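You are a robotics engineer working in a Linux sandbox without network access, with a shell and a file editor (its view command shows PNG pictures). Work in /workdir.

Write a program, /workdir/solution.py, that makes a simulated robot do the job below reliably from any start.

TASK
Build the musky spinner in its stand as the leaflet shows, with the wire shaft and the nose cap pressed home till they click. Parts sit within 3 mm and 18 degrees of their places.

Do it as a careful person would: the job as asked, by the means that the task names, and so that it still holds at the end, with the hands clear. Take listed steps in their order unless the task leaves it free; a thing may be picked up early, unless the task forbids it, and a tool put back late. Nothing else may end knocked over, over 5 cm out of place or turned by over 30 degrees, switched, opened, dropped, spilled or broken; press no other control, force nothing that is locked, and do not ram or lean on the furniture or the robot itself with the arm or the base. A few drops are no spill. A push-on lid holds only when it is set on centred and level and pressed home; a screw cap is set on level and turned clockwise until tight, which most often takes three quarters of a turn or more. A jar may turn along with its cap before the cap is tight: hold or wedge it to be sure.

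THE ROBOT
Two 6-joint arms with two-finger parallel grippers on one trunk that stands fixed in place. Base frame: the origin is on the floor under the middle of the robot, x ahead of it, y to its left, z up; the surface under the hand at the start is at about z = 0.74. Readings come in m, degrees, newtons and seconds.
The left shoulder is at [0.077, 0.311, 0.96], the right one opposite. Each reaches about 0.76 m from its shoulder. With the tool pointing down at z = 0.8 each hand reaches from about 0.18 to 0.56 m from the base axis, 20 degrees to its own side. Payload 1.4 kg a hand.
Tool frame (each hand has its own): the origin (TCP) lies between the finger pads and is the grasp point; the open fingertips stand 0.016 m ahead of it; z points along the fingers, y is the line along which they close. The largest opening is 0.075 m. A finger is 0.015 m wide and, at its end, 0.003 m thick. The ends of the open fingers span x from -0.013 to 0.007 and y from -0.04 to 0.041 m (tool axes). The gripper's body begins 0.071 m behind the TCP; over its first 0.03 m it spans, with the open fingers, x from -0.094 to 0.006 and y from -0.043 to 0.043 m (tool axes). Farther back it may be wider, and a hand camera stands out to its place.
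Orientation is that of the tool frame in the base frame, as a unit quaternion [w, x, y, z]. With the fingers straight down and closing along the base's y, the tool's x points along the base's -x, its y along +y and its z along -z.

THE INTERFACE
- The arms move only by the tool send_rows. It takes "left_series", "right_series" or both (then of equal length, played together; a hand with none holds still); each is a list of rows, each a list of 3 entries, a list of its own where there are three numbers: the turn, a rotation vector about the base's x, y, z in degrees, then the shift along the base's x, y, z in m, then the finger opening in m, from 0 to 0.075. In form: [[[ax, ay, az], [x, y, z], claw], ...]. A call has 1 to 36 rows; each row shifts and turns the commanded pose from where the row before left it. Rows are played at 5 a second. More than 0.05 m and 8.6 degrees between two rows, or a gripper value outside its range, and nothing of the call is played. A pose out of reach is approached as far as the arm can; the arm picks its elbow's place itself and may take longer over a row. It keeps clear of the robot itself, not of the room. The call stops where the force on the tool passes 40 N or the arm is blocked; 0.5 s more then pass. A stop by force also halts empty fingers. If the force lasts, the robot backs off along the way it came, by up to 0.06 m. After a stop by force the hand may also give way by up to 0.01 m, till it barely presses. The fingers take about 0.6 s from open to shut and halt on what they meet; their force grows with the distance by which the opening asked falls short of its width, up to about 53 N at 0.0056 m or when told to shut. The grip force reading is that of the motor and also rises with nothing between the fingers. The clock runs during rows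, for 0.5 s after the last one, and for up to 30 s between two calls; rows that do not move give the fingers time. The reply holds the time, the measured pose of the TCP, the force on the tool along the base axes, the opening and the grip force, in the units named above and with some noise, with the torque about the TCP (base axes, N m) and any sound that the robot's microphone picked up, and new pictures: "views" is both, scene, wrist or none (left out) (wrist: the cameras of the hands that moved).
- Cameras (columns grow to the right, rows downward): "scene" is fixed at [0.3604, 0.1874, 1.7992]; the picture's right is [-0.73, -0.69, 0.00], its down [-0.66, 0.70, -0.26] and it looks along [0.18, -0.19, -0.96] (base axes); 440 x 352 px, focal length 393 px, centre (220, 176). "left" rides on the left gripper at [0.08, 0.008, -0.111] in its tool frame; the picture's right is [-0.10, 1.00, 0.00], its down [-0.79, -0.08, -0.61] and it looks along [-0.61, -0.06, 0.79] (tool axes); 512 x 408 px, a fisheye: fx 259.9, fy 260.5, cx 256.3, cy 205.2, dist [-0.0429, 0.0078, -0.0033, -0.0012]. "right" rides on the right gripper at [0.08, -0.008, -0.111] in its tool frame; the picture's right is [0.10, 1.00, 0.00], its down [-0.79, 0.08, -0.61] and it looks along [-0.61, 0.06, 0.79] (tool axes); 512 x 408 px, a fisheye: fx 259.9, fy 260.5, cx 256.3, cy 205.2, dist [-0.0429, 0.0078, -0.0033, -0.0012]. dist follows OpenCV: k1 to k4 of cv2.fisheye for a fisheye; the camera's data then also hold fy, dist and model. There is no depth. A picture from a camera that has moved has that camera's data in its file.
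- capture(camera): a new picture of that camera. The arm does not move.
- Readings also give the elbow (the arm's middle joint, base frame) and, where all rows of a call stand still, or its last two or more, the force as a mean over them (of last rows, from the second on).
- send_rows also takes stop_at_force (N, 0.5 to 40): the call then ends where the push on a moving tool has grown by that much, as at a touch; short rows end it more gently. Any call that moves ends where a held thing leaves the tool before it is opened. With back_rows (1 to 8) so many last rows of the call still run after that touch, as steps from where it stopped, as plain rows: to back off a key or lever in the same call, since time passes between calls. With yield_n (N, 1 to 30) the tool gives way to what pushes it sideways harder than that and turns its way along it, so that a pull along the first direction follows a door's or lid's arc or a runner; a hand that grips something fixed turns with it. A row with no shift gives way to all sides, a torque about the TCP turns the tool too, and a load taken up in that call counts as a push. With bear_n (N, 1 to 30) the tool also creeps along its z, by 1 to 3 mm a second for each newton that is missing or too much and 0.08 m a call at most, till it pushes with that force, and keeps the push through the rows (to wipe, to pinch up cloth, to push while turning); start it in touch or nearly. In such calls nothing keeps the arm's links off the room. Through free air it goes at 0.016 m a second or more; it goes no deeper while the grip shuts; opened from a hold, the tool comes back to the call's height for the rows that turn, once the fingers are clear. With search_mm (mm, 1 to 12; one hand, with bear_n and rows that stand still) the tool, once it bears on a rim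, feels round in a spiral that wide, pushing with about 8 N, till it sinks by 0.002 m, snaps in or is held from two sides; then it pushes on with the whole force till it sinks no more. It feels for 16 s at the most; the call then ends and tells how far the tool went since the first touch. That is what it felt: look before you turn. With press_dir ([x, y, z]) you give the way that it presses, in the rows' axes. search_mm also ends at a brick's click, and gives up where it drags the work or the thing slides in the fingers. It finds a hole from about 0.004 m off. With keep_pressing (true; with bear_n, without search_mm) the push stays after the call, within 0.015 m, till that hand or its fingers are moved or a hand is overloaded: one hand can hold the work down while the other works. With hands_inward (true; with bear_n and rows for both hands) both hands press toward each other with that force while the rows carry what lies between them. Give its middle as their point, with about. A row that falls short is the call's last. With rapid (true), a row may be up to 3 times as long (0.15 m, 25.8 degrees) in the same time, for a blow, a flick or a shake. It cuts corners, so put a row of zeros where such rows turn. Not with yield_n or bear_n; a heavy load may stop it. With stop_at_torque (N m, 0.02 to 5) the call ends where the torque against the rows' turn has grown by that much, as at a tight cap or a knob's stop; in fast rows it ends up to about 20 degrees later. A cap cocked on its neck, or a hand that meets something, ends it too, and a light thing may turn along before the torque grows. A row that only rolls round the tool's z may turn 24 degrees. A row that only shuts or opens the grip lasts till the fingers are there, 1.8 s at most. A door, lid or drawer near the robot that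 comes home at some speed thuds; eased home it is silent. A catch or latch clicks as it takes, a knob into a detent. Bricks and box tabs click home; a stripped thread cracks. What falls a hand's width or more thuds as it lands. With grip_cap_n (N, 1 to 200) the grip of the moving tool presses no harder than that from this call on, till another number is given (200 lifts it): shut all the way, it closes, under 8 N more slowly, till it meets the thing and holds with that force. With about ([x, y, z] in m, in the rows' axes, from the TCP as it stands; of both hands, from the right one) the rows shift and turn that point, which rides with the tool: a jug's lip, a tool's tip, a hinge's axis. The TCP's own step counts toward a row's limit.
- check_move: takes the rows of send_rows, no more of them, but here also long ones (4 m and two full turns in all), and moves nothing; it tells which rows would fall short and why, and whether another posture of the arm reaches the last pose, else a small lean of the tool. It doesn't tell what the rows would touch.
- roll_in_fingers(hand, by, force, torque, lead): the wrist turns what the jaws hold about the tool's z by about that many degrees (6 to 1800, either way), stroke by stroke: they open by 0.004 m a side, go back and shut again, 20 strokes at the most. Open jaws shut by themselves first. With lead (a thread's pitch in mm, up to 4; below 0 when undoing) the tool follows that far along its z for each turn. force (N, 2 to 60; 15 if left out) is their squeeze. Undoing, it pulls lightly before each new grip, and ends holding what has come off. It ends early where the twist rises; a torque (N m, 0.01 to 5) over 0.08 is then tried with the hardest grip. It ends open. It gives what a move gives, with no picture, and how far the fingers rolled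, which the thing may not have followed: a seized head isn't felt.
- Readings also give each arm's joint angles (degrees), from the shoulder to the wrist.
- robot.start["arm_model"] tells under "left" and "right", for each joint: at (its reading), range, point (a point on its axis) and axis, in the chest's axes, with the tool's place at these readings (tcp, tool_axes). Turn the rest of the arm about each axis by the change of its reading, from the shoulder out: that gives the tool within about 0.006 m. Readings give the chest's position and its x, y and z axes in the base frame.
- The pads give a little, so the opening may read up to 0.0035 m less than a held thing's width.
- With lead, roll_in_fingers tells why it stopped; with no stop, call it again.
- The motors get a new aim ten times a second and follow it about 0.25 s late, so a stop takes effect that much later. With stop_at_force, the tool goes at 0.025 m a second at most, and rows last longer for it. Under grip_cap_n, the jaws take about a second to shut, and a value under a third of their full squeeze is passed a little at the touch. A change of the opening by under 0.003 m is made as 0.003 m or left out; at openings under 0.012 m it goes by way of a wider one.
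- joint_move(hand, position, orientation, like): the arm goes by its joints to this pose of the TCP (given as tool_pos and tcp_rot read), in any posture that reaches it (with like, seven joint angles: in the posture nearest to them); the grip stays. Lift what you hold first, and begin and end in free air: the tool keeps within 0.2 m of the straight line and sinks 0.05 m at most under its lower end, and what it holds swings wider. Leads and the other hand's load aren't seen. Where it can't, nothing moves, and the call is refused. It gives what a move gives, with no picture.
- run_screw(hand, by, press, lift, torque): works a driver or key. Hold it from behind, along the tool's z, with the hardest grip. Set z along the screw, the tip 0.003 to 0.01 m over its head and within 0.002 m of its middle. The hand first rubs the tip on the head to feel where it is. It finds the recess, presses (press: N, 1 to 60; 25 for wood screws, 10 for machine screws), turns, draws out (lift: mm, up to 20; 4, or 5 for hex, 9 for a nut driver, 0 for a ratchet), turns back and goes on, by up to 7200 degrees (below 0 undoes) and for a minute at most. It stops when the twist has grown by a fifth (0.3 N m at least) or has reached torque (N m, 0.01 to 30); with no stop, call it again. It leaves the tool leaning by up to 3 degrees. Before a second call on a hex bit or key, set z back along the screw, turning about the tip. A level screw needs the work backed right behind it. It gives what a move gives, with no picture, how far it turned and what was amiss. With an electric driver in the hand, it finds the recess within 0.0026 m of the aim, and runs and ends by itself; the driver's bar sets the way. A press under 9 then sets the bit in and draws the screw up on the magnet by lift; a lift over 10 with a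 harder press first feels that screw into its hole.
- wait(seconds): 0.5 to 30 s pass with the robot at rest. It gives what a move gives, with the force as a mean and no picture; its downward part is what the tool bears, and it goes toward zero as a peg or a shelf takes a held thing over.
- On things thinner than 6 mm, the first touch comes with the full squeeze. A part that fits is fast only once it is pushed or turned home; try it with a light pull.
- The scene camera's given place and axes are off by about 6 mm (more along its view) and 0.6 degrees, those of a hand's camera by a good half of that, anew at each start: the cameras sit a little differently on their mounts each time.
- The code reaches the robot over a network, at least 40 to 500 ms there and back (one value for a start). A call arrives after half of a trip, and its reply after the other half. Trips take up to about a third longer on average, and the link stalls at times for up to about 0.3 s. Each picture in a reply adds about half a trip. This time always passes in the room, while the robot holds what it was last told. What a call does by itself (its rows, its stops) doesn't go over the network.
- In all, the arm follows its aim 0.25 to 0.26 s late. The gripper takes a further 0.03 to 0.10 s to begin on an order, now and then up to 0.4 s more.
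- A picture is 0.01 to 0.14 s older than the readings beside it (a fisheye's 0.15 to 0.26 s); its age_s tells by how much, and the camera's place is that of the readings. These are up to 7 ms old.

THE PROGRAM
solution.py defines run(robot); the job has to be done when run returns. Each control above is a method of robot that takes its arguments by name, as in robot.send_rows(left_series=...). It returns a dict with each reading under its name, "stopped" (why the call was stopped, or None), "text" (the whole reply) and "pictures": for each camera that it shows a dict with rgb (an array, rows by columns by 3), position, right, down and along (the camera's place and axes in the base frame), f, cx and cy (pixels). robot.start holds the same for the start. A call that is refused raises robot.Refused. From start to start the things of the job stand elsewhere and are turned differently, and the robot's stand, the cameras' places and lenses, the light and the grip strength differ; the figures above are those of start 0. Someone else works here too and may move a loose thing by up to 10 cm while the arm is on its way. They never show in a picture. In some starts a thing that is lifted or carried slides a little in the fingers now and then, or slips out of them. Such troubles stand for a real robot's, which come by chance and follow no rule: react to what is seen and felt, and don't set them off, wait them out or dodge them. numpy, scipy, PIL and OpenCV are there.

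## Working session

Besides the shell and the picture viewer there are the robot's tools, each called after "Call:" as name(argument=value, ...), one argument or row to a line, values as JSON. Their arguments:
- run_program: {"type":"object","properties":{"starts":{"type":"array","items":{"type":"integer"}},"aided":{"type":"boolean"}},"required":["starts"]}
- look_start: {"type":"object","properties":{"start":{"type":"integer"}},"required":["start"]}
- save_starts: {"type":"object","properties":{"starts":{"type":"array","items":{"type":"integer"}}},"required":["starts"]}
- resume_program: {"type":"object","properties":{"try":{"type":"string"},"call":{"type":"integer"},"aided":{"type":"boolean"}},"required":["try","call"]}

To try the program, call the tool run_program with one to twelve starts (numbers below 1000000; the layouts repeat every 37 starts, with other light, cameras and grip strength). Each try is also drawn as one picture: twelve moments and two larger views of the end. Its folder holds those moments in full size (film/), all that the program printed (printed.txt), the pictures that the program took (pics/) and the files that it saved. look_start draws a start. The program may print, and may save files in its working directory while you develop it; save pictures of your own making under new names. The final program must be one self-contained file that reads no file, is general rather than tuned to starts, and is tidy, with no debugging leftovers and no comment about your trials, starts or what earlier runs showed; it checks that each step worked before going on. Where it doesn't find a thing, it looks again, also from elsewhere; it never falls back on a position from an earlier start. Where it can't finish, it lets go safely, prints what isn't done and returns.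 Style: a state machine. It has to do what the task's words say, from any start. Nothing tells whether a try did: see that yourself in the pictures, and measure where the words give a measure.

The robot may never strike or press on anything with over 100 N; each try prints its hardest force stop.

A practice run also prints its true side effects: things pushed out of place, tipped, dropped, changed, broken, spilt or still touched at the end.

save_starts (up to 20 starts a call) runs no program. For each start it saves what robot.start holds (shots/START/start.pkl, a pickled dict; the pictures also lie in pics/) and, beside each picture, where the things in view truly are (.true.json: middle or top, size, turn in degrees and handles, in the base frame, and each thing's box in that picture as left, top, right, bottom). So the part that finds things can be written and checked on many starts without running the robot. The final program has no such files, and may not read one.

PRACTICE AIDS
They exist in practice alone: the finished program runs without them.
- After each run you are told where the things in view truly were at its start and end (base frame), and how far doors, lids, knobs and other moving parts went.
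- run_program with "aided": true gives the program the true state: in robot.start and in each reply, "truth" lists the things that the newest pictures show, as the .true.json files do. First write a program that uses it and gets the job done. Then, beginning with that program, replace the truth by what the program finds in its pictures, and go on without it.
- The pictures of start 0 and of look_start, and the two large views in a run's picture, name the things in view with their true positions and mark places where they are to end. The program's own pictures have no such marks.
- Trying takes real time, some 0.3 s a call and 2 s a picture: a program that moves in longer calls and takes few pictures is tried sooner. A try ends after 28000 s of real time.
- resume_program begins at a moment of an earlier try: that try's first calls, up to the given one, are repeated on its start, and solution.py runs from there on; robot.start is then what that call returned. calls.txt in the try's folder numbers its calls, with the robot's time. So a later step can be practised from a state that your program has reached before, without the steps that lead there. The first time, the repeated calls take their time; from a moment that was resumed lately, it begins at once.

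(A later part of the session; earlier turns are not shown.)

```bash
cd /workdir && cat src/g_job.py
```

```text
# ---------------------------------------------------------------- the job

PROBES = np.array([0, 1.8, -1.8, 3.6, -3.6]) * MM
PATIENCE = 8


class Job:
    """The state machine. Each state does one step, checks it and returns the next state.

    survey, find, arrange, then for each part: choose, fetch, offer, align, thread, lower, (press,) release, check;
    then inspect and finish. A thing that stands badly goes from fetch to set_down. Any trouble leads to recover."""

    def __init__(self, robot):
        self.bench = Bench(robot)
        self.planner = Planner(self.bench)
        self.surveyed, self.built, self.setbacks, self.faults = False, [], [], []
        self.part = self.hand = self.grasp = self.target = None
        self.yaw, self.bias, self.probes, self.offers = 0.0, np.zeros(3), 0, 0

    def run(self):
        state = self.survey
        while state:
            state = self.advance(state)

    def advance(self, state):
        try:
            return state()
        except Trouble as trouble:
            print(f'{state.__name__}: {trouble}')
            self.setbacks.append(trouble)
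            if state in (self.give_up, self.finish):
                return self.finish if state == self.give_up else self.report
            return self.recover if len(self.setbacks) < PATIENCE else self.give_up

    @property
    def stand(self):
        return self.bench.things[STAND]

    # -- getting ready

    def survey(self):
        bench = self.bench
        bench.first_look()
        bench.find_board()
        bench.refine_arms((6, 4, 3, 2, 1.5))
        bench.refine_arms((3, 2, 1.5))
        bench.views += bench.scan(ON_BOARD)
        bench.refine_arms((3, 2, 1.5))
        self.surveyed = True
        return self.find

    def reorient(self):
        self.bench.follow_board()
        return self.find

    def find(self):
        for design in list(self.bench.missing):
            self.bench.locate(design)
        self.bench.views = []
        return self.arrange

    def arrange(self):
        """Brings the stand to where both hands work well, and a spoon that could topple out of reach nearer."""
        bench, planner = self.bench, self.planner
        spoon = bench.things.get(LARGE_SPOON)
        place = planner.stand_place()
        if planner.awkwardness(self.stand.p) < max(0.08 if self.built else 0.03, planner.awkwardness(place) + 0.012):
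            place = self.stand.p
        if spoon and spoon.T[2, 2] > 0.7 and min(hand.span(spoon.p) for hand in bench.hands) > 0.6:
            return self.make_way(LARGE_SPOON, place)
        if np.linalg.norm(place - self.stand.p) == 0:
            if not self.built:
                bench.measure(STAND)
            return self.choose
        for design, body in bench.things.items():
            gap = np.linalg.norm((skin_of(body.pieces, body.T) - place)[:, :2], axis=1).min()
            if design is not STAND and gap < 0.066:
                return self.make_way(design, place)
        bench.measure(STAND)
        self.part = STAND
        self.grasp, self.target = planner.shift(STAND, [place])
        return self.fetch

    def make_way(self, design, reserved):
        """Plans to set a loose part at a place that is easy to reach and clear of a reserved one."""
        self.bench.measure(design)
        places = self.planner.free_places(design, self.bench.things[design].p, self.bench.hands, reserved)
        self.part = design
        self.grasp, self.target = self.planner.shift(design, places)
        return self.fetch

    # -- taking a part

    def choose(self):
        bench, planner = self.bench, self.planner
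        if len(self.built) == len(LEAFLET):
            return self.inspect
        self.part = design = LEAFLET[len(self.built)]
        if not bench.seated(design):
            bench.measure(design)
        self.grasp, self.target = planner.building_grasp(design, bench.things[design].T), None
        neighbour, gap = planner.neighbour(design)
        if bench.seated(design) and gap < (0.008 if self.grasp else 0.07):
            return self.make_way(neighbour, design.seat)
        if self.grasp is None:
            places = planner.free_places(design, bench.things[design].p, bench.hands)
            self.grasp, self.target = planner.shift(design, places, build=True)
        return self.fetch

    def fetch(self):
        bench, design, grasp = self.bench, self.part, self.grasp
        self.hand = hand = grasp.hand
        self.offers = 0
        self.planner.note_attempt(design, grasp)
        part = self.sight(bench.travel(hand, grasp.q, grasp.opening, picture=True))
        try:
            hand.settle(backed(part.T @ grasp.approach, 16 * MM), 2 * MM)
            stretched = hand.shortfall(hand.q) > 2 * MM
            reply = hand.glide(backed(part.T @ grasp.approach, 7 * MM), 0.003, picture=stretched, hold=5 * stretched)
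            part = self.sight(reply) if stretched else part
            hand.settle(part.T @ grasp.approach)
        except Trouble:
            hand.glide(backed(hand.T, STANDOFF), 0.004)
            raise
        hand.held = Body(part.pieces, grasp.closed(inverse(hand.T) @ part.T))
        del bench.things[design]
        hand.close()
        if not self.holding():
            raise Trouble(f'the {design.name} is not between the fingers')
        start = hand.T
        hand.bear(design.weight)
        hand.glide(shifted(start, 10 * MM * UP), 0.002)
        self.fit_held([hand.view(hand.glide(shifted(start, LIFT * UP), 0.004, picture=True))], [])
        return self.offer if self.target is None else self.set_down

    def sight(self, reply):
        """Fits the part that is to be taken, and corrects the hand's pose by the kit round it."""
        bench, hand, design = self.bench, self.hand, self.part
        fits = []
        for aside in (0, 6 * MM):
            part = bench.loosened(design, bench.things[design].T, 0.7 * MM, 1.5 * DEG)
            view = bench.register(hand.view(reply), 1 * MM, 0.2 * DEG, (4, 3, 2, 1.5), [part], [design], aside)
            fits.append((view.matched + 2 * part.seen[0, 1], view, part))
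        _, view, part = max(fits, key=first)
        if not bench.recognises(design, part, 0.44):
            bench.lose(design, part.p)
            raise Trouble(f'the {design.name} is not where it was')
        hand.drift = view.T @ inverse(hand.T @ hand.mount) @ hand.drift
        return part

    def holding(self):
        hand = self.hand
        return hand.claw == 0 and max(0.8 * MM, self.grasp.width - 5 * MM) < hand.opening < self.grasp.width + 5 * MM

    def fit_held(self, views, others):
        """Fits the held part, which may have slid between the pads or turned about them.

        The first view is the hand's own, which cannot judge depth. From the side, the fingers hide all of a bead,
        and too much of the other small parts to judge their tilt."""
        hand, design, pieces = self.hand, self.part, self.hand.held.pieces
        views = views[:1] if design.tiny else views
        sight, across = unit((PAD - hand.mount[:3, 3]) * [1, 0, 1]), np.array([0.0, 1.0, 0.0])
        axes = hand.T[:3, :3] @ np.column_stack([sight, across, cross(sight, across)])
        others = [Body(b.pieces, b.T, weight=0) for b in others]
        turn = 0.1 * DEG if design.small else 1 * DEG if self.grasp.normal is None else 3 * DEG

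        def fitted(T):
            body = Body(pieces, T, [0.7 * MM * (len(views) > 1), 0.3 * MM, 1 * MM, turn, 2 * turn, turn], axes)
            fit(views, [body] + others, (4, 2.5, 2, 1.5))
            return body

        part = fitted(hand.T @ hand.held.T)
        if min(match(part, k) for k in range(len(views))) < 0.6:
            slid = fitted(self.slid_pose(views, others, part.prior, axes))
            part = slid if match(slid) > match(part) + 0.12 else part
        self.seen = part
        if not self.bench.recognises(design, part, 0.35 if self.target is None and not design.tiny else 0.18):
            raise Trouble(f'the {design.name} does not show in the fingers')
        hand.held.T = inverse(hand.T) @ part.T

    def slid_pose(self, views, others, T, axes):
        """Of the poses to which the held part can have slid from T, the one that the views support best."""
        pieces, pads, steps = self.hand.held.pieces, self.hand.pads, np.arange(-7, 8)
        deep, swing, along = (axes * [MM * (len(views) > 1), 3 * DEG * (not self.part.small), MM]).T

        def moved(shift, turn):
            return pose(pads + shift, rot(turn)) @ pose(-pads) @ T

        if self.part.bladed:
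            shifts = np.array([a * deep + b * along for a in steps for b in steps])
            scores = np.array([sweep(views, [Body(pieces, moved(0, k * swing))], shifts, others) for k in steps])
            k, best = np.unravel_index(scores.argmax(), scores.shape)
            return moved(shifts[best], steps[k] * swing)
        for shift, turn in 2 * [move for move in ((along, 0 * UP), (0 * UP, swing), (deep, 0 * UP)) if np.any(move)]:
            poses = [moved(k * shift, k * turn) for k in steps]
            scores = [sum(support(v, Body(pieces, P), others) for v in views) for P in poses]
            T = poses[np.argmax(scores * (1 - 0.002 * steps ** 2))]
        return T

    def set_down(self):
        bench, hand, design = self.bench, self.hand, self.part
        above = hand.solve(shifted(self.target, LIFT * UP))
        bench.travel(hand, above, speed=0.015, hold=2)
        hand.settle(shifted(self.target, 10 * MM * UP), 3 * MM)
        hand.glide(shifted(self.target, -1 * MM * UP), 0.002, free=False, hold=2)
        hand.bear(0.0)
        self.let_go(hand.T @ hand.held.T)
        hand.glide(backed(hand.T, STANDOFF), 0.004)
        return self.arrange

    def let_go(self, T):
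        """Opens the fingers, and notes that what they held is at T."""
        hand = self.hand
        self.bench.things[self.part] = hand.held
        self.bench.place(self.part, T)
        hand.held, hand.burden = None, 0.0
        hand.grip(self.grasp.opening)

    # -- building it in

    def tool_for(self, height):
        """The tool's pose that puts the held part on the stand's axis with its foot at that height."""
        return self.stand.T @ pose(UP * height + self.bias, yawed(self.yaw)) @ inverse(self.hand.held.T)

    def offset(self):
        """How far the held part's leading end is aside from its way, the height of its foot, and its tilt."""
        T = inverse(self.stand.T) @ self.hand.T @ self.hand.held.T
        lead = apply(T, -UP * TANG * (self.part is SHAFT)) - self.bias
        return math.hypot(*lead[:2]), T[2, 3], angle_between(T[:3, 2], UP)

    def offer(self):
        """One hand brings the part over the stand while the other goes to watch it from the side."""
        bench, hand, design = self.bench, self.hand, self.part
        watcher = bench.other(hand)
        self.bias, self.probes, self.offers, hand.clicked = np.zeros(3), 0, self.offers + 1, False
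        turn = self.planner.turn_at_stand(design, hand, hand.held.T)
        if turn is None:
            raise Trouble(f'the {design.name} cannot be brought to the stand')
        self.yaw = turn[1]
        above, below = (hand.solve(self.tool_for(z)) for z in (hover_height(design), release_height(design, hand.held.T)))
        top, elevations = (STAND.height, (20, 30, 40)) if design is SHAFT else (TIP, (-8, 2, 12))
        T = hand.tool_at(above)
        post = self.planner.post(watcher, self.stand.p + UP * top, yaw_of(T[:3, 2] + T[:3, 0]),
                                 np.roll(elevations, 1 - self.offers),
                                 [hand.cloud(q) for q in np.linspace(above, below, 4)])
        if post is None:
            raise Trouble('there is no place to watch from')
        bench.travel(watcher, post, WIDE)
        bench.travel(hand, above, speed=0.025, hold=2)
        if np.abs(watcher.q - post).max() > 8 * DEG:
            bench.travel(watcher, post, hold=2)
        return self.align

    def observe(self, reaches, reply=None):
        """Fits the stand and the held part to both cameras' pictures, and corrects both hands' poses by that."""
        hand, watcher = self.hand, self.bench.other(self.hand)
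        mine, theirs = hand.view(reply), watcher.view()
        fingers, mine.own, as_read = Body(gripper(hand.opening), hand.T), [], theirs.T
        others = [fingers, Body(hand.held.pieces, hand.T @ hand.held.T, weight=0)]

        def fitted(shift):
            stand = Body(self.stand.pieces, shifted(self.stand.T, shift), [2 * MM, 2 * MM, MM, 0.3 * DEG, 0.3 * DEG, 0])
            theirs.T = as_read
            fit([mine, theirs.loosen([1.2 * MM] * 3 + [0.2 * DEG] * 3)], others + [stand], reaches)
            return min(match(stand, 0), match(stand, 1)), stand, theirs.T

        quality, stand, T = fitted(np.zeros(3))
        if quality < 0.6:
            offsets, theirs.T = grid(8 * MM, 0.5 * MM), as_read
            score = sweep([mine, theirs], [Body(self.stand.pieces, self.stand.T)], offsets, others)
            quality, stand, T = max((quality + 0.05, stand, T), fitted(offsets[score.argmax()]), key=first)
        self.col, theirs.T = stand, T
        if quality < 0.35:
            raise Trouble('the stand does not show where it should')
        correction = self.stand.T @ inverse(stand.T)
        watcher.drift = correction @ T @ inverse(as_read) @ watcher.drift
        self.fit_held([mine, theirs.loosen([0] * 6)], [fingers, stand])
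        hand.drift = correction @ hand.drift

    def align(self):
        """Comes down in stages, correcting at each."""
        hand, entry = self.hand, entry_height(self.part)
        self.observe((7, 5, 3, 2, 1.5))
        for stage, gap in enumerate((12, 7, 4, 4, 4, 4, 4, 4)):
            self.observe((4, 2.5, 2, 1.5), hand.glide(self.tool_for(entry + gap * MM), 0.003, picture=True))
            aside, _, tilt = self.offset()
            if stage and aside < (0.7 + 0.1 * stage) * MM and tilt < (2 + 0.3 * stage) * DEG:
                return self.thread
        raise Trouble(f'the {self.part.name} does not line up')

    def thread(self):
        """Sets the part on; where it stays up, it is tried a little nearer and farther."""
        hand, entry = self.hand, entry_height(self.part)
        depth = unit((hand.T[:3, :3] @ (PAD - hand.mount[:3, 3])) * [1, 1, 0])
        hand.glide(self.tool_for(entry - 6 * MM), 0.0015, free=False, hold=2)
        if self.offset()[1] > entry - 3 * MM:
            hand.stir(1.8 * MM)
        if self.offset()[1] < entry - 2.5 * MM and self.is_on(depth):
            return self.lower
        hand.glide(self.tool_for(entry + 12 * MM), 0.002, hold=2)
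        self.probes += 1
        if self.probes == len(PROBES):
            raise Trouble(f'the {self.part.name} does not go on')
        self.bias = PROBES[self.probes] * depth
        return self.align

    def is_on(self, depth):
        """Whether the part has gone on and not past: a small one is tugged both ways, the others are seen there."""
        hand, entry = self.hand, entry_height(self.part)
        hand.glide(self.tool_for(entry - 9 * MM), 0.0015, free=False, hold=2)
        aside, height, _ = self.offset()
        if height > entry - 5 * MM:
            return False
        if self.part.small:
            ends = [hand.sway(np.outer(steps, depth) * MM) for steps in ((3, 6), (-4, -8, -12), (3, 6))]
            self.tugged = (ends[0] - ends[1]) @ depth
            return (ends[0] - ends[1]) @ depth < (6 if aside < 2.2 * MM else 4.6) * MM
        self.observe((6, 4, 2.5, 2, 1.5))
        return self.offset()[0] < 3 * MM

    def lower(self):
        """Carries the part down. A loose part is held lightly, so that it can follow the wire."""
        hand, design = self.hand, self.part
        height, end = self.offset()[1], release_height(design, hand.held.T)
        if design in PRESSED:
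            hand.glide(self.tool_for(max(end, height - 5 * MM)), 0.002, free=False, hold=1)
            return self.press
        try:
            for stage in np.linspace(height, end, math.ceil(max(height - end, 1e-4) / 0.025) + 1)[1:]:
                hand.glide(self.tool_for(stage), 0.003, hold=1, grip_cap_n=10)
                if self.offset()[1] > stage + 8 * MM:
                    break
        except Trouble as trouble:
            print(f'The {design.name} is let go early: {trouble}')
        return self.release

    def press(self):
        """Pushes straight down, in strokes that grow till the click is heard."""
        hand = self.hand
        for force in (8, 12, 16, 20, 24, 28, 28, 32):
            if force > 20:
                self.observe((4, 2.5, 2, 1.5))
                self.grip_higher()
            if not hand.clicked:
                hand.stroke(self.tool_for(self.offset()[1]), force)
            if hand.clicked:
                return self.release
        raise Trouble(f'the {self.part.name} has not clicked')

    def grip_higher(self):
        """Takes the shaft anew where the fingertips are so low on it that they would come to rest on the stand."""
        hand = self.hand
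        part = hand.T @ hand.held.T
        rise = SHAFT.height - (hand.pads[2] - part[2, 3])
        if self.part is SHAFT and rise > 1.5 * MM and self.offset()[1] < STAND.height + 8 * MM:
            hand.grip(SHAFT.width + 5 * MM)
            hand.glide(shifted(hand.T, rise * UP), hold=2)
            hand.held.T = self.grasp.closed(inverse(hand.T) @ part)
            hand.close()

    def release(self):
        hand = self.hand
        self.let_go(self.stand.T @ pose(UP * seat_height(self.part), yawed(self.yaw)))
        away = -unit((hand.T[:3, 2] + hand.T[:3, 0]) * [1, 1, 0]) + 0.3 * UP
        hand.glide(shifted(hand.T, 0.04 * away), 0.005, hold=2)
        return self.check

    def fit_on_stand(self, views, parts):
        """Fits parts, given with their poses, to views of the stand; tells how each differs, or None if unseen."""
        bodies = [Body(d.pieces, T, [1 * MM, 1 * MM, 2.5 * MM, 1 * DEG, 1 * DEG, 6 * DEG * d.bladed]) for d, T in parts]
        stand = Body(self.stand.pieces if len(parts) == 1 else STAND.pieces, self.stand.T,
                     [1 * MM, 1 * MM, 0.5 * MM, 0.2 * DEG, 0.2 * DEG, 0])
        fit([view.loosen([0.7 * MM] * 3 + [0.15 * DEG] * 3) for view in views], bodies + [stand], (5, 3, 2, 1.5))
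        self.seen = bodies
        return [difference(inverse(stand.T) @ b.T, inverse(stand.prior) @ b.prior) if match(b) > 0.5 else None
                for b in bodies]

    def check(self):
        """Sees that the part sits in its place, and from then on counts it as a piece of the stand."""
        bench, design = self.bench, self.part
        T = bench.things[design].T
        off, = self.fit_on_stand([hand.view() for hand in bench.hands], [(design, T)])
        if off is None:
            views = bench.look_at(middle_of(design, T), elevations=(15, 25, 5), without=[design, STAND])
            off, = self.fit_on_stand(views, [(design, T)])
        if off is None:
            bench.lose(design, T[:3, 3])
            raise Trouble(f'the {design.name} is not on the stand')
        self.off = off
        if design in PRESSED and not self.hand.clicked:
            bench.place(design, shifted(T, off[:3]))
            raise Trouble(f'the {design.name} is not pressed home')
        local = inverse(self.stand.T) @ bench.things.pop(design).T @ pose(R=yawed(off[5]))
        self.stand.pieces = self.stand.pieces + [piece.placed(local) for piece in design.pieces]
        if design is LARGE_SPOON:
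            self.planner.spoon_yaw = yaw_of(local[:3, 0])
        self.built.append((design, local))
        self.setbacks = []
        return self.choose

    # -- ending

    def inspect(self):
        """Looks at the whole spinner once more; the shaft is hidden by now, and the blades may hide a bead."""
        parts = [(design, self.stand.T @ local) for design, local in self.built]
        views = self.bench.look_at(self.stand.p + 0.17 * UP, distances=(0.24, 0.28, 0.33), elevations=(15, 25, 5),
                                   dip=12, without=[STAND])
        self.offs = self.fit_on_stand(views, parts)
        self.faults = [design for (design, _), off in zip(parts, self.offs)
                       if design is not SHAFT and (not design.tiny if off is None else abs(off[2]) > 3 * MM)]
        return self.finish

    def finish(self):
        for hand in 2 * self.bench.hands if self.surveyed else []:
            self.bench.park(hand)
        return self.report

    def report(self):
        undone = LEAFLET[len(self.built):]
        if undone:
            print('Not done; still to be built in:', ', '.join(design.name for design in undone))
        elif self.faults:
            print('Built, but not seen in place at the end:', ', '.join(design.name for design in self.faults))
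        else:
            print('The spinner is built.')

    # -- when something goes wrong

    def over_stand(self):
        return self.part is not STAND and np.linalg.norm((self.hand.pads - self.stand.p)[:2]) < 0.02

    def recover(self):
        """Gets the working hand clear, and picks the step to go on from."""
        bench, hand = self.bench, self.hand
        if not self.surveyed:
            return self.survey
        if hand is None or hand.held is None:
            return self.reorient if len(self.setbacks) % 2 == 0 else self.find
        hand.play_rows([], hold=2)
        if not self.holding():
            if self.over_stand():
                return self.release
            self.let_go(hand.T @ hand.held.T)
            hand.relax()
            bench.lose(self.part, hand.pads)
            if hand.pads[2] < 0.07:
                hand.glide(backed(hand.T, STANDOFF), 0.004)
            return self.find
        if self.over_stand():
            rise = hover_height(self.part) + 0.01 - self.offset()[1]
            hand.glide(shifted(hand.T, UP * max(rise, 1 * MM)), 0.003)
        if self.target is not None:
            return self.set_down
        if self.offers and (self.offers < 3 or self.part is SHAFT) and STAND not in bench.missing:
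            bench.measure(STAND)
            return self.offer
        self.target = self.planner.drop_off(self.part, self.grasp, hand.held.T)
        return self.set_down

    def give_up(self):
        """Leaves what is in the hand on the wire if it is there, else on the board."""
        hand = self.hand
        if hand and hand.held:
            if self.over_stand() and self.offset()[1] < entry_height(self.part) - 4 * MM:
                self.release()
            else:
                self.target = self.target if self.part is STAND else self.planner.drop_off(self.part, self.grasp, hand.held.T)
                self.set_down()
        return self.finish


def run(robot):
    Job(robot).run()
```

```bash
cd /workdir && cat src/a_geom.py src/b_shapes.py
```

```text
"""Builds a musky spinner on its stand with two arms and their hand cameras."""
import collections
import contextlib
import copy
import functools
import heapq
import itertools
import math
import operator
import re

import cv2
import numpy as np
from scipy.spatial import ConvexHull, cKDTree
from scipy.spatial.distance import cdist
from scipy.spatial.transform import Rotation

cv2.setNumThreads(1)
MM = 1e-3
DEG = math.pi / 180
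UP = np.array([0.0, 0.0, 1.0])
first = operator.itemgetter(0)


# ---------------------------------------------------------------- geometry

def unit(v):
    v = np.asarray(v, float)
    return v / (np.linalg.norm(v, axis=-1, keepdims=True) + 1e-12)


def cross(a, b):
    a, b = np.asarray(a, float), np.asarray(b, float)
    return a[..., [1, 2, 0]] * b[..., [2, 0, 1]] - a[..., [2, 0, 1]] * b[..., [1, 2, 0]]


def rot(v):
    """Rotation matrix of a rotation vector."""
    return cv2.Rodrigues(np.array(v, float))[0]


def rotvec(R):
    """Rotation vector of a rotation matrix."""
    v = 0.5 * np.array([R[2, 1] - R[1, 2], R[0, 2] - R[2, 0], R[1, 0] - R[0, 1]])
    s, c = math.sqrt(v @ v), 0.5 * (R[0, 0] + R[1, 1] + R[2, 2] - 1)
    if c < -0.9:
        return Rotation.from_matrix(R).as_rotvec()
    return v * (math.atan2(s, c) / s) if s > 1e-9 else v


def pose(p=(0, 0, 0), R=None):
    T = np.eye(4)
    T[:3, 3] = p
    if R is not None:
        T[:3, :3] = R
    return T


def inverse(T):
    return pose(-T[:3, :3].T @ T[:3, 3], T[:3, :3].T)


def apply(T, X):
    return np.asarray(X, float) @ T[:3, :3].T + T[:3, 3]


def shifted(T, d):
    return pose(T[:3, 3] + d, T[:3, :3])


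def backed(T, distance):
    """A tool's pose, drawn back along its fingers."""
    return shifted(T, -distance * T[:3, 2])


def nudged(T, d):
    """T shifted by d[:3] and turned about its own origin by d[3:], both in world axes."""
    return pose(T[:3, 3] + d[:3], rot(d[3:]) @ T[:3, :3])


def difference(A, B):
    """The nudge that takes pose B to pose A."""
    return np.concatenate([A[:3, 3] - B[:3, 3], rotvec(A[:3, :3] @ B[:3, :3].T)])


def yawed(angle):
    return rot([0, 0, angle])


def yaw_of(v):
    return math.atan2(v[1], v[0])


def wrap(angle, period=2 * math.pi):
    return (angle + period / 2) % period - period / 2


def angle_between(a, b):
    return math.acos(np.clip(unit(a) @ unit(b), -1, 1))


def turn_onto(a, b):
    """The smallest rotation that takes direction a to direction b."""
    return rot(unit(cross(a, b)) * angle_between(a, b))


def tool_axes(heading, pitch, roll=0.0):
    """Fingers leaning from straight down toward the heading by the pitch; the camera is behind."""
    return yawed(heading) @ rot([0, -pitch, 0]) @ np.diag([-1.0, 1.0, -1.0]) @ yawed(roll)


class Chain:
    """Kinematics of one arm."""
    REST = np.radians([0, 0, 90, 0, 90, 0])
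    LOW = np.radians([-140, -60, 31, -84, 6, -114])
    HIGH = np.radians([165, 114, 171, 84, 174, 114])

    def __init__(self, side):
        y = 0.3 * side
        self.side = side
        self.points = np.array([[.06, y, .96], [.08, y, .96], [.08, y, 1.224],
                                [.325, y, 1.284], [.399, y, 1.3235], [.4343, y, 1.284]])
        self.axes = np.array([[0, 0, -side], [0, 1, 0], [0, 1, 0],
                              [0, 1, 0], [0, 0, side], [-side, 0, 0]], float)
        self.tool = pose([.5654, y, 1.24], [[0, 0, 1], [0, 1, 0], [-1, 0, 0]])

    def links(self, q):
        """The tool's pose, a point on each joint's axis, and the axes."""
        R, t = np.eye(3), np.zeros(3)
        points, axes = np.empty((6, 3)), np.empty((6, 3))
        for j in range(6):
            points[j], axes[j] = R @ self.points[j] + t, R @ self.axes[j]
            R = R @ rot(self.axes[j] * (q[j] - self.REST[j]))
            t = points[j] - R @ self.points[j]
        return pose(t, R) @ self.tool, points, axes

    def forward(self, q):
        return self.links(q)[0]

    def jacobian(self, q):
        T, points, axes = self.links(q)
        return T, np.vstack([cross(axes, T[:3, 3] - points).T, axes.T])

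    def bearing(self, p):
        """Heading from the shoulder to a point."""
        return yaw_of(np.asarray(p)[:2] - self.points[0, :2])

    def strain(self, q):
        """A cost that grows as the joints near the ends of their ranges."""
        return float((((2 * q - self.LOW - self.HIGH) / (self.HIGH - self.LOW)) ** 4).sum())

    def solve(self, T, q=None, slack=0.0):
        """Joint angles that put the tool at T, or None."""
        if q is None:
            q = np.array([-self.side * self.bearing(T[:3, 3]), .5, 1.6, .6, 1.57, 0])
        weight = np.array([1, 1, 1, .2, .2, .2])
        last = np.inf
        for step in range(40):
            now, J = self.jacobian(q)
            error, J = difference(T, now) * weight, J * weight[:, None]
            size = math.sqrt(error @ error)
            if size < 1e-5:
                return q
            if step > 8 and size > 0.97 * last:
                break
            last = size
            d = np.linalg.solve(J.T @ J + 1e-5 * np.eye(6), J.T @ error)
            q = np.clip(q + d * min(1, 0.5 / np.abs(d).max()), self.LOW - slack, self.HIGH + slack)
        return None


# ---------------------------------------------------------------- shapes (sizes in mm)

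class Piece:
    """A convex solid given by points on it, or a wire or an edge given by points along it.

    A piece without a colour only hides others. zone tells which points of its outline can be trusted."""

    def __init__(self, points, colour, kind='solid', zone=None):
        self.points = np.asarray(points, float) * MM
        self.colour, self.kind, self.zone = colour, kind, zone

    def skin(self):
        """Points a few millimetres apart all over the piece."""
        if self.kind != 'solid':
            return self.points
        step = np.clip(np.ptp(self.points, axis=0).max() / 8, 3 * MM, 12 * MM)
        cloud = []
        for a, b, c in self.points[ConvexHull(self.points).simplices]:
            n = int(2 * max(np.linalg.norm(b - a), np.linalg.norm(c - a), np.linalg.norm(c - b)) / step) + 1
            cloud += [a + (b - a) * i / n + (c - a) * j / n for i in range(n + 1) for j in range(n + 1 - i)]
        cloud = np.array(cloud)
        cloud = cloud[np.argsort(-np.linalg.norm(cloud - cloud.mean(0), axis=1))]
        return cloud[np.unique(np.floor(cloud / step), axis=0, return_index=True)[1]]

    def faces(self):
        return np.unique(ConvexHull(self.points).equations.round(5), axis=0)

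    def placed(self, T):
        return Piece(apply(T, self.points) / MM, self.colour, self.kind)

    def distance(self, X):
        """A lower bound of the distances of points from this solid."""
        return (self.faces[:, :3] @ X.T + self.faces[:, 3:]).max(0)

    def meets(self, eye, rays):
        """How far each ray from the eye goes before it meets this solid; infinite where it misses."""
        slope = rays @ self.faces[:, :3].T + 1e-12
        t = -(self.faces[:, :3] @ eye + self.faces[:, 3]) / slope
        enter, leave = np.where(slope < 0, t, 0).max(1), np.where(slope > 0, t, np.inf).min(1)
        return np.where(enter < leave, enter, np.inf)


def gap_to(solids, X):
    return min(solid.distance(X).min() for solid in solids)


def turned(profile, colour, at=(0, 0), sides=24):
    """A solid of revolution about z; the profile lists (radius, height)."""
    a = np.arange(sides) * 2 * math.pi / sides
    grow = 2 / (1 + math.cos(math.pi / sides))
    rings = [np.column_stack([at[0] + grow * r * np.cos(a), at[1] + grow * r * np.sin(a), np.full(sides, z)])
             for r, z in profile]
    return Piece(np.vstack(rings), colour)


def box(x, y, z, colour):
    return Piece(list(itertools.product(x, y, z)), colour)


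def near_tips(X):
    return X[:, 2] > -0.028


FINGER = [[(7, .2, 13.7), (-4.5, 0, 13.7), (7, 2.7, 13.7), (-4.4, 2.7, 13.7)],
          [(7.1, .3, -9.4), (-24.9, .6, -9.4), (6.4, 7.1, -9.4), (-24.7, 7.1, -9.4)],
          [(7.1, 2, -40), (-52.6, 2.8, -40), (7.5, 17.2, -40), (-52, 17.2, -40)],
          [(7.5, 1, -68), (-80, 1, -68), (7.5, 30, -68), (-80, 30, -68), (7.5, 28, -54), (-60, 28, -54)]]
FINGER_PIECES = [Piece(a + b, None) for a, b in zip(FINGER, FINGER[1:])]
PALM = box((-94, 8), (-46, 46), (-102, -63), None)
HAND_PIECES = [PALM, box((-78, -10), (-34, 34), (-145, -102), None), box((-10, 80), (-13, 13), (-126, -110), None)]
ROBOT = [box((-200, 160), (-170, 170), (500, 1030), None), box((-200, 170), (-400, 400), (500, 890), None),
         *(turned([(68, 890), (68, 1030)], None, (60, y), 12) for y in (300, -300))]
LIMB, WIDE = 56 * MM, 75 * MM
PAD = np.array([2.0, 0.0, 8.2]) * MM


def gripper(opening):
    """The fingers and the palm in the tool's frame."""
    pieces = [PALM]
    for side, (k, piece) in itertools.product((1, -1), enumerate(FINGER_PIECES)):
        points = (piece.points + [0, opening / 2, 0]) * [1, side, 1] / MM
        pieces.append(Piece(points, 'black' if k < 2 else None, zone=near_tips))
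    return pieces


def bead(colour):
    return [turned([(r, 6 + side * z) for r, z in ((3.8, 6), (5.6, 4), (6.5, 2), (6.8, 0)) for side in (1, -1)],
                   colour)]


def twin_spoon(length, width, colour):
    """A hub with its foot at the origin and two blades that hang from it in the xz plane."""
    pieces = [turned([(5.4, 0), (6, .6), (6, 15.4), (5.4, 16)], 'steel')]
    a, flare = np.arange(32)[:, None] * math.pi / 16, 34.2 * DEG
    for side in (1, -1):
        along = np.array([side * math.sin(flare), 0, -math.cos(flare)])
        normal = np.array([side * math.cos(flare), 0, math.sin(flare)])
        rim = np.cos(a) * along * length / 2 + np.sin(a) * [0, width / 2, 0]
        middle = np.array([side * 8.1, 0, 2.2]) + along * length / 2
        pieces.append(Piece(np.vstack([middle + rim, middle + .7 * rim + .8 * normal,
                                       middle + .7 * rim - .8 * normal]), colour))
    return pieces


def peg(place, radius, height):
    """A wooden peg with a pin on top."""
    return [turned([(radius, .6), (radius, height)], 'wood', place),
            turned([(1, height), (1, height + 6.5)], None, place, sides=4)]


class Design:
    """What is known of a part before it is seen. Its origin is at its foot, z along its bore.

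    pinch: the height at which it is gripped, and its width there. seat: its place in the kit, if it has one.
    rests: its tilts at rest, in degrees. leans: the angles between the fingers and its bore that suit it best."""

    def __init__(self, name, pieces, height, pinch, seat=None, rests=(0, 90), leans=(42, 50, 34, 58), weight=0.0):
        self.name, self.pieces, self.rests, self.weight = name, pieces, rests, weight
        self.height, self.pinch_height, self.width = height * MM, pinch[0] * MM, pinch[1] * MM
        self.seat = None if seat is None else np.array(seat) * MM
        self.leans = leans + tuple(a for a in (66, 74, 82, 90, 25, 100, 12, 110, 0) if a not in leans)
        self.bladed, self.tiny = 'spoon' in name, 'bead' in name
        self.colour = pieces[self.bladed].colour
        self.mark = np.vstack([piece.points for piece in pieces if piece.colour == self.colour])
        self.points = np.vstack([piece.points for piece in pieces])
        self.small = np.ptp(self.points, axis=0).max() < 30 * MM
        self.contrast = 0.68 if self.colour == 'silver' else 1.0


WIRE_LENGTH = 201 * MM
STAND = Design('stand', [turned([(11.8, 16), (11.8, 61.3), (11.1, 62)], 'brass'),
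                         turned([(54.4, 0), (54.4, 15), (53.4, 16)], 'black', sides=48)], 62, (50, 24),
               rests=(0,), leans=(30, 20, 40, 48), weight=8.5)
SHAFT = Design('wire shaft', [turned([(7.6, 0), (7.6, 10.5), (6.6, 11.5)], 'red'),
                              turned([(3.4, -12), (3.4, 0)], 'steel'), turned([(3.4, -18.5), (3.4, -12)], None),
                              Piece([(0, 0, z) for z in np.linspace(14, WIRE_LENGTH / MM, 48)], 'steel', 'wire')],
               11.5, (9.8, 16), (90, 125, 24.5), rests=(88,), leans=(58, 62, 55))
SKIRT = Design('skirt', [turned([(14.5, 0), (16.6, 3), (15.4, 15), (12, 27), (7.6, 38)], 'orange'),
                         turned([(7, 38), (7, 47.3), (6.3, 48)], 'black')],
               48, (45.5, 14), rests=(0, 100), leans=(57, 50, 42, 34))
BULLET = Design('bullet weight', [turned([(7.2, 0), (7.8, 1), (7.8, 9), (7.3, 14), (6.2, 18), (4.3, 22)], 'purple')],
                22, (10.5, 16), (-90, 130, 14), leans=(57, 50, 42, 34))
BODY = Design('brass body', [turned([(4.1, 0), (5.6, 4), (6.7, 9), (7, 18), (6.6, 22), (4.9, 26)], 'brass')],
              26, (15, 14), (-70, 200, 14))
FIRST_RED = Design('first red bead', bead('red'), 12, (6.5, 14), (-100, -130, 14), leans=(50, 42, 34))
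SECOND_RED = Design('second red bead', bead('red'), 12, (6.5, 14), (-30, -200, 14))
GREEN = Design('green bead', bead('green'), 12, (6.5, 14), (-100, -200, 14))
WHITE = Design('white bead', bead('white'), 12, (6.5, 14), (-30, -130, 14))
LARGE_SPOON = Design('large twin spoon', twin_spoon(46.3, 32.4, 'brass'), 16, (12, 12), rests=(0, 110))
SMALL_SPOON = Design('small twin spoon', twin_spoon(34.1, 24.6, 'silver'), 16, (12, 12), rests=(104, 0))
NOSE = Design('nose cap', [turned([(6, 0), (6.7, .7), (6.9, 13.3), (4.2, 18.2)], 'black'),
                           turned([(3, 18.2), (4.5, 22), (2, 26)], None, sides=8)], 26, (10.5, 14), (-10, 140, 14))
PRESSED = (SHAFT, NOSE)
LEAFLET = [SHAFT, SKIRT, BULLET, FIRST_RED, BODY, GREEN, LARGE_SPOON, WHITE, SECOND_RED, SMALL_SPOON, NOSE]

# The kit's board gives the frame of the work: its top's middle is the origin, x leads away from the robot.
BOARD = np.array([170, 280]) * MM
TABLE = -9 * MM
RIM = np.array([(-169.8, -279.7, -.9), (169.2, -279.7, -.9), (169.2, 279.8, -.9), (-169.8, 279.8, -.9)]) * MM
PEGS = sum((peg(d.seat[:2] / MM, 4.3, 14) for d in LEAFLET[2:] if d.seat is not None),
           peg((100, -100), 4.3, 34.5) + peg((90, -210), 4.3, 44) + peg((90, 220), 12, 7.5)
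           + [box((73, 107), (108, 142), (0, 24.5), 'wood')])
LABEL = np.array([(-165.4, -80.3, .2), (-150.7, -80.3, .2), (-150.7, 80.3, .2), (-165.4, 80.3, .2)]) * MM
FIELD = np.array([(-185, -292, -9), (225, -292, -9), (225, 292, -9), (-185, 292, -9)]) * MM
# Room left for what stands beside and behind the board.
KEEP_OUT = [box((-200, 200), (297, 700), (-20, 75), None), box((-200, 200), (325, 700), (-20, 130), None),
            box((-160, 160), (-700, -298), (-20, 56), None), box((240, 600), (-400, 400), (-20, 300), None)]


def ground(X):
    """The height of the board or the table under points."""
    return np.where((np.abs(np.asarray(X)[..., :2]) < BOARD).all(-1), 0.0, TABLE)


def board_edges(eye):
    """The edges of the board's label, and those of the board that show against the table from there."""
    def sides(corners):
        return list(zip(corners, np.roll(corners, -1, 0)))

    rim = [(a, b) for a, b in sides(RIM) if (eye - a) @ cross(b - a, UP) < 0]
    return [Piece(np.linspace(a, b, 22)[1:-1] / MM, 'board', 'edge') for a, b in rim + sides(LABEL)]
```

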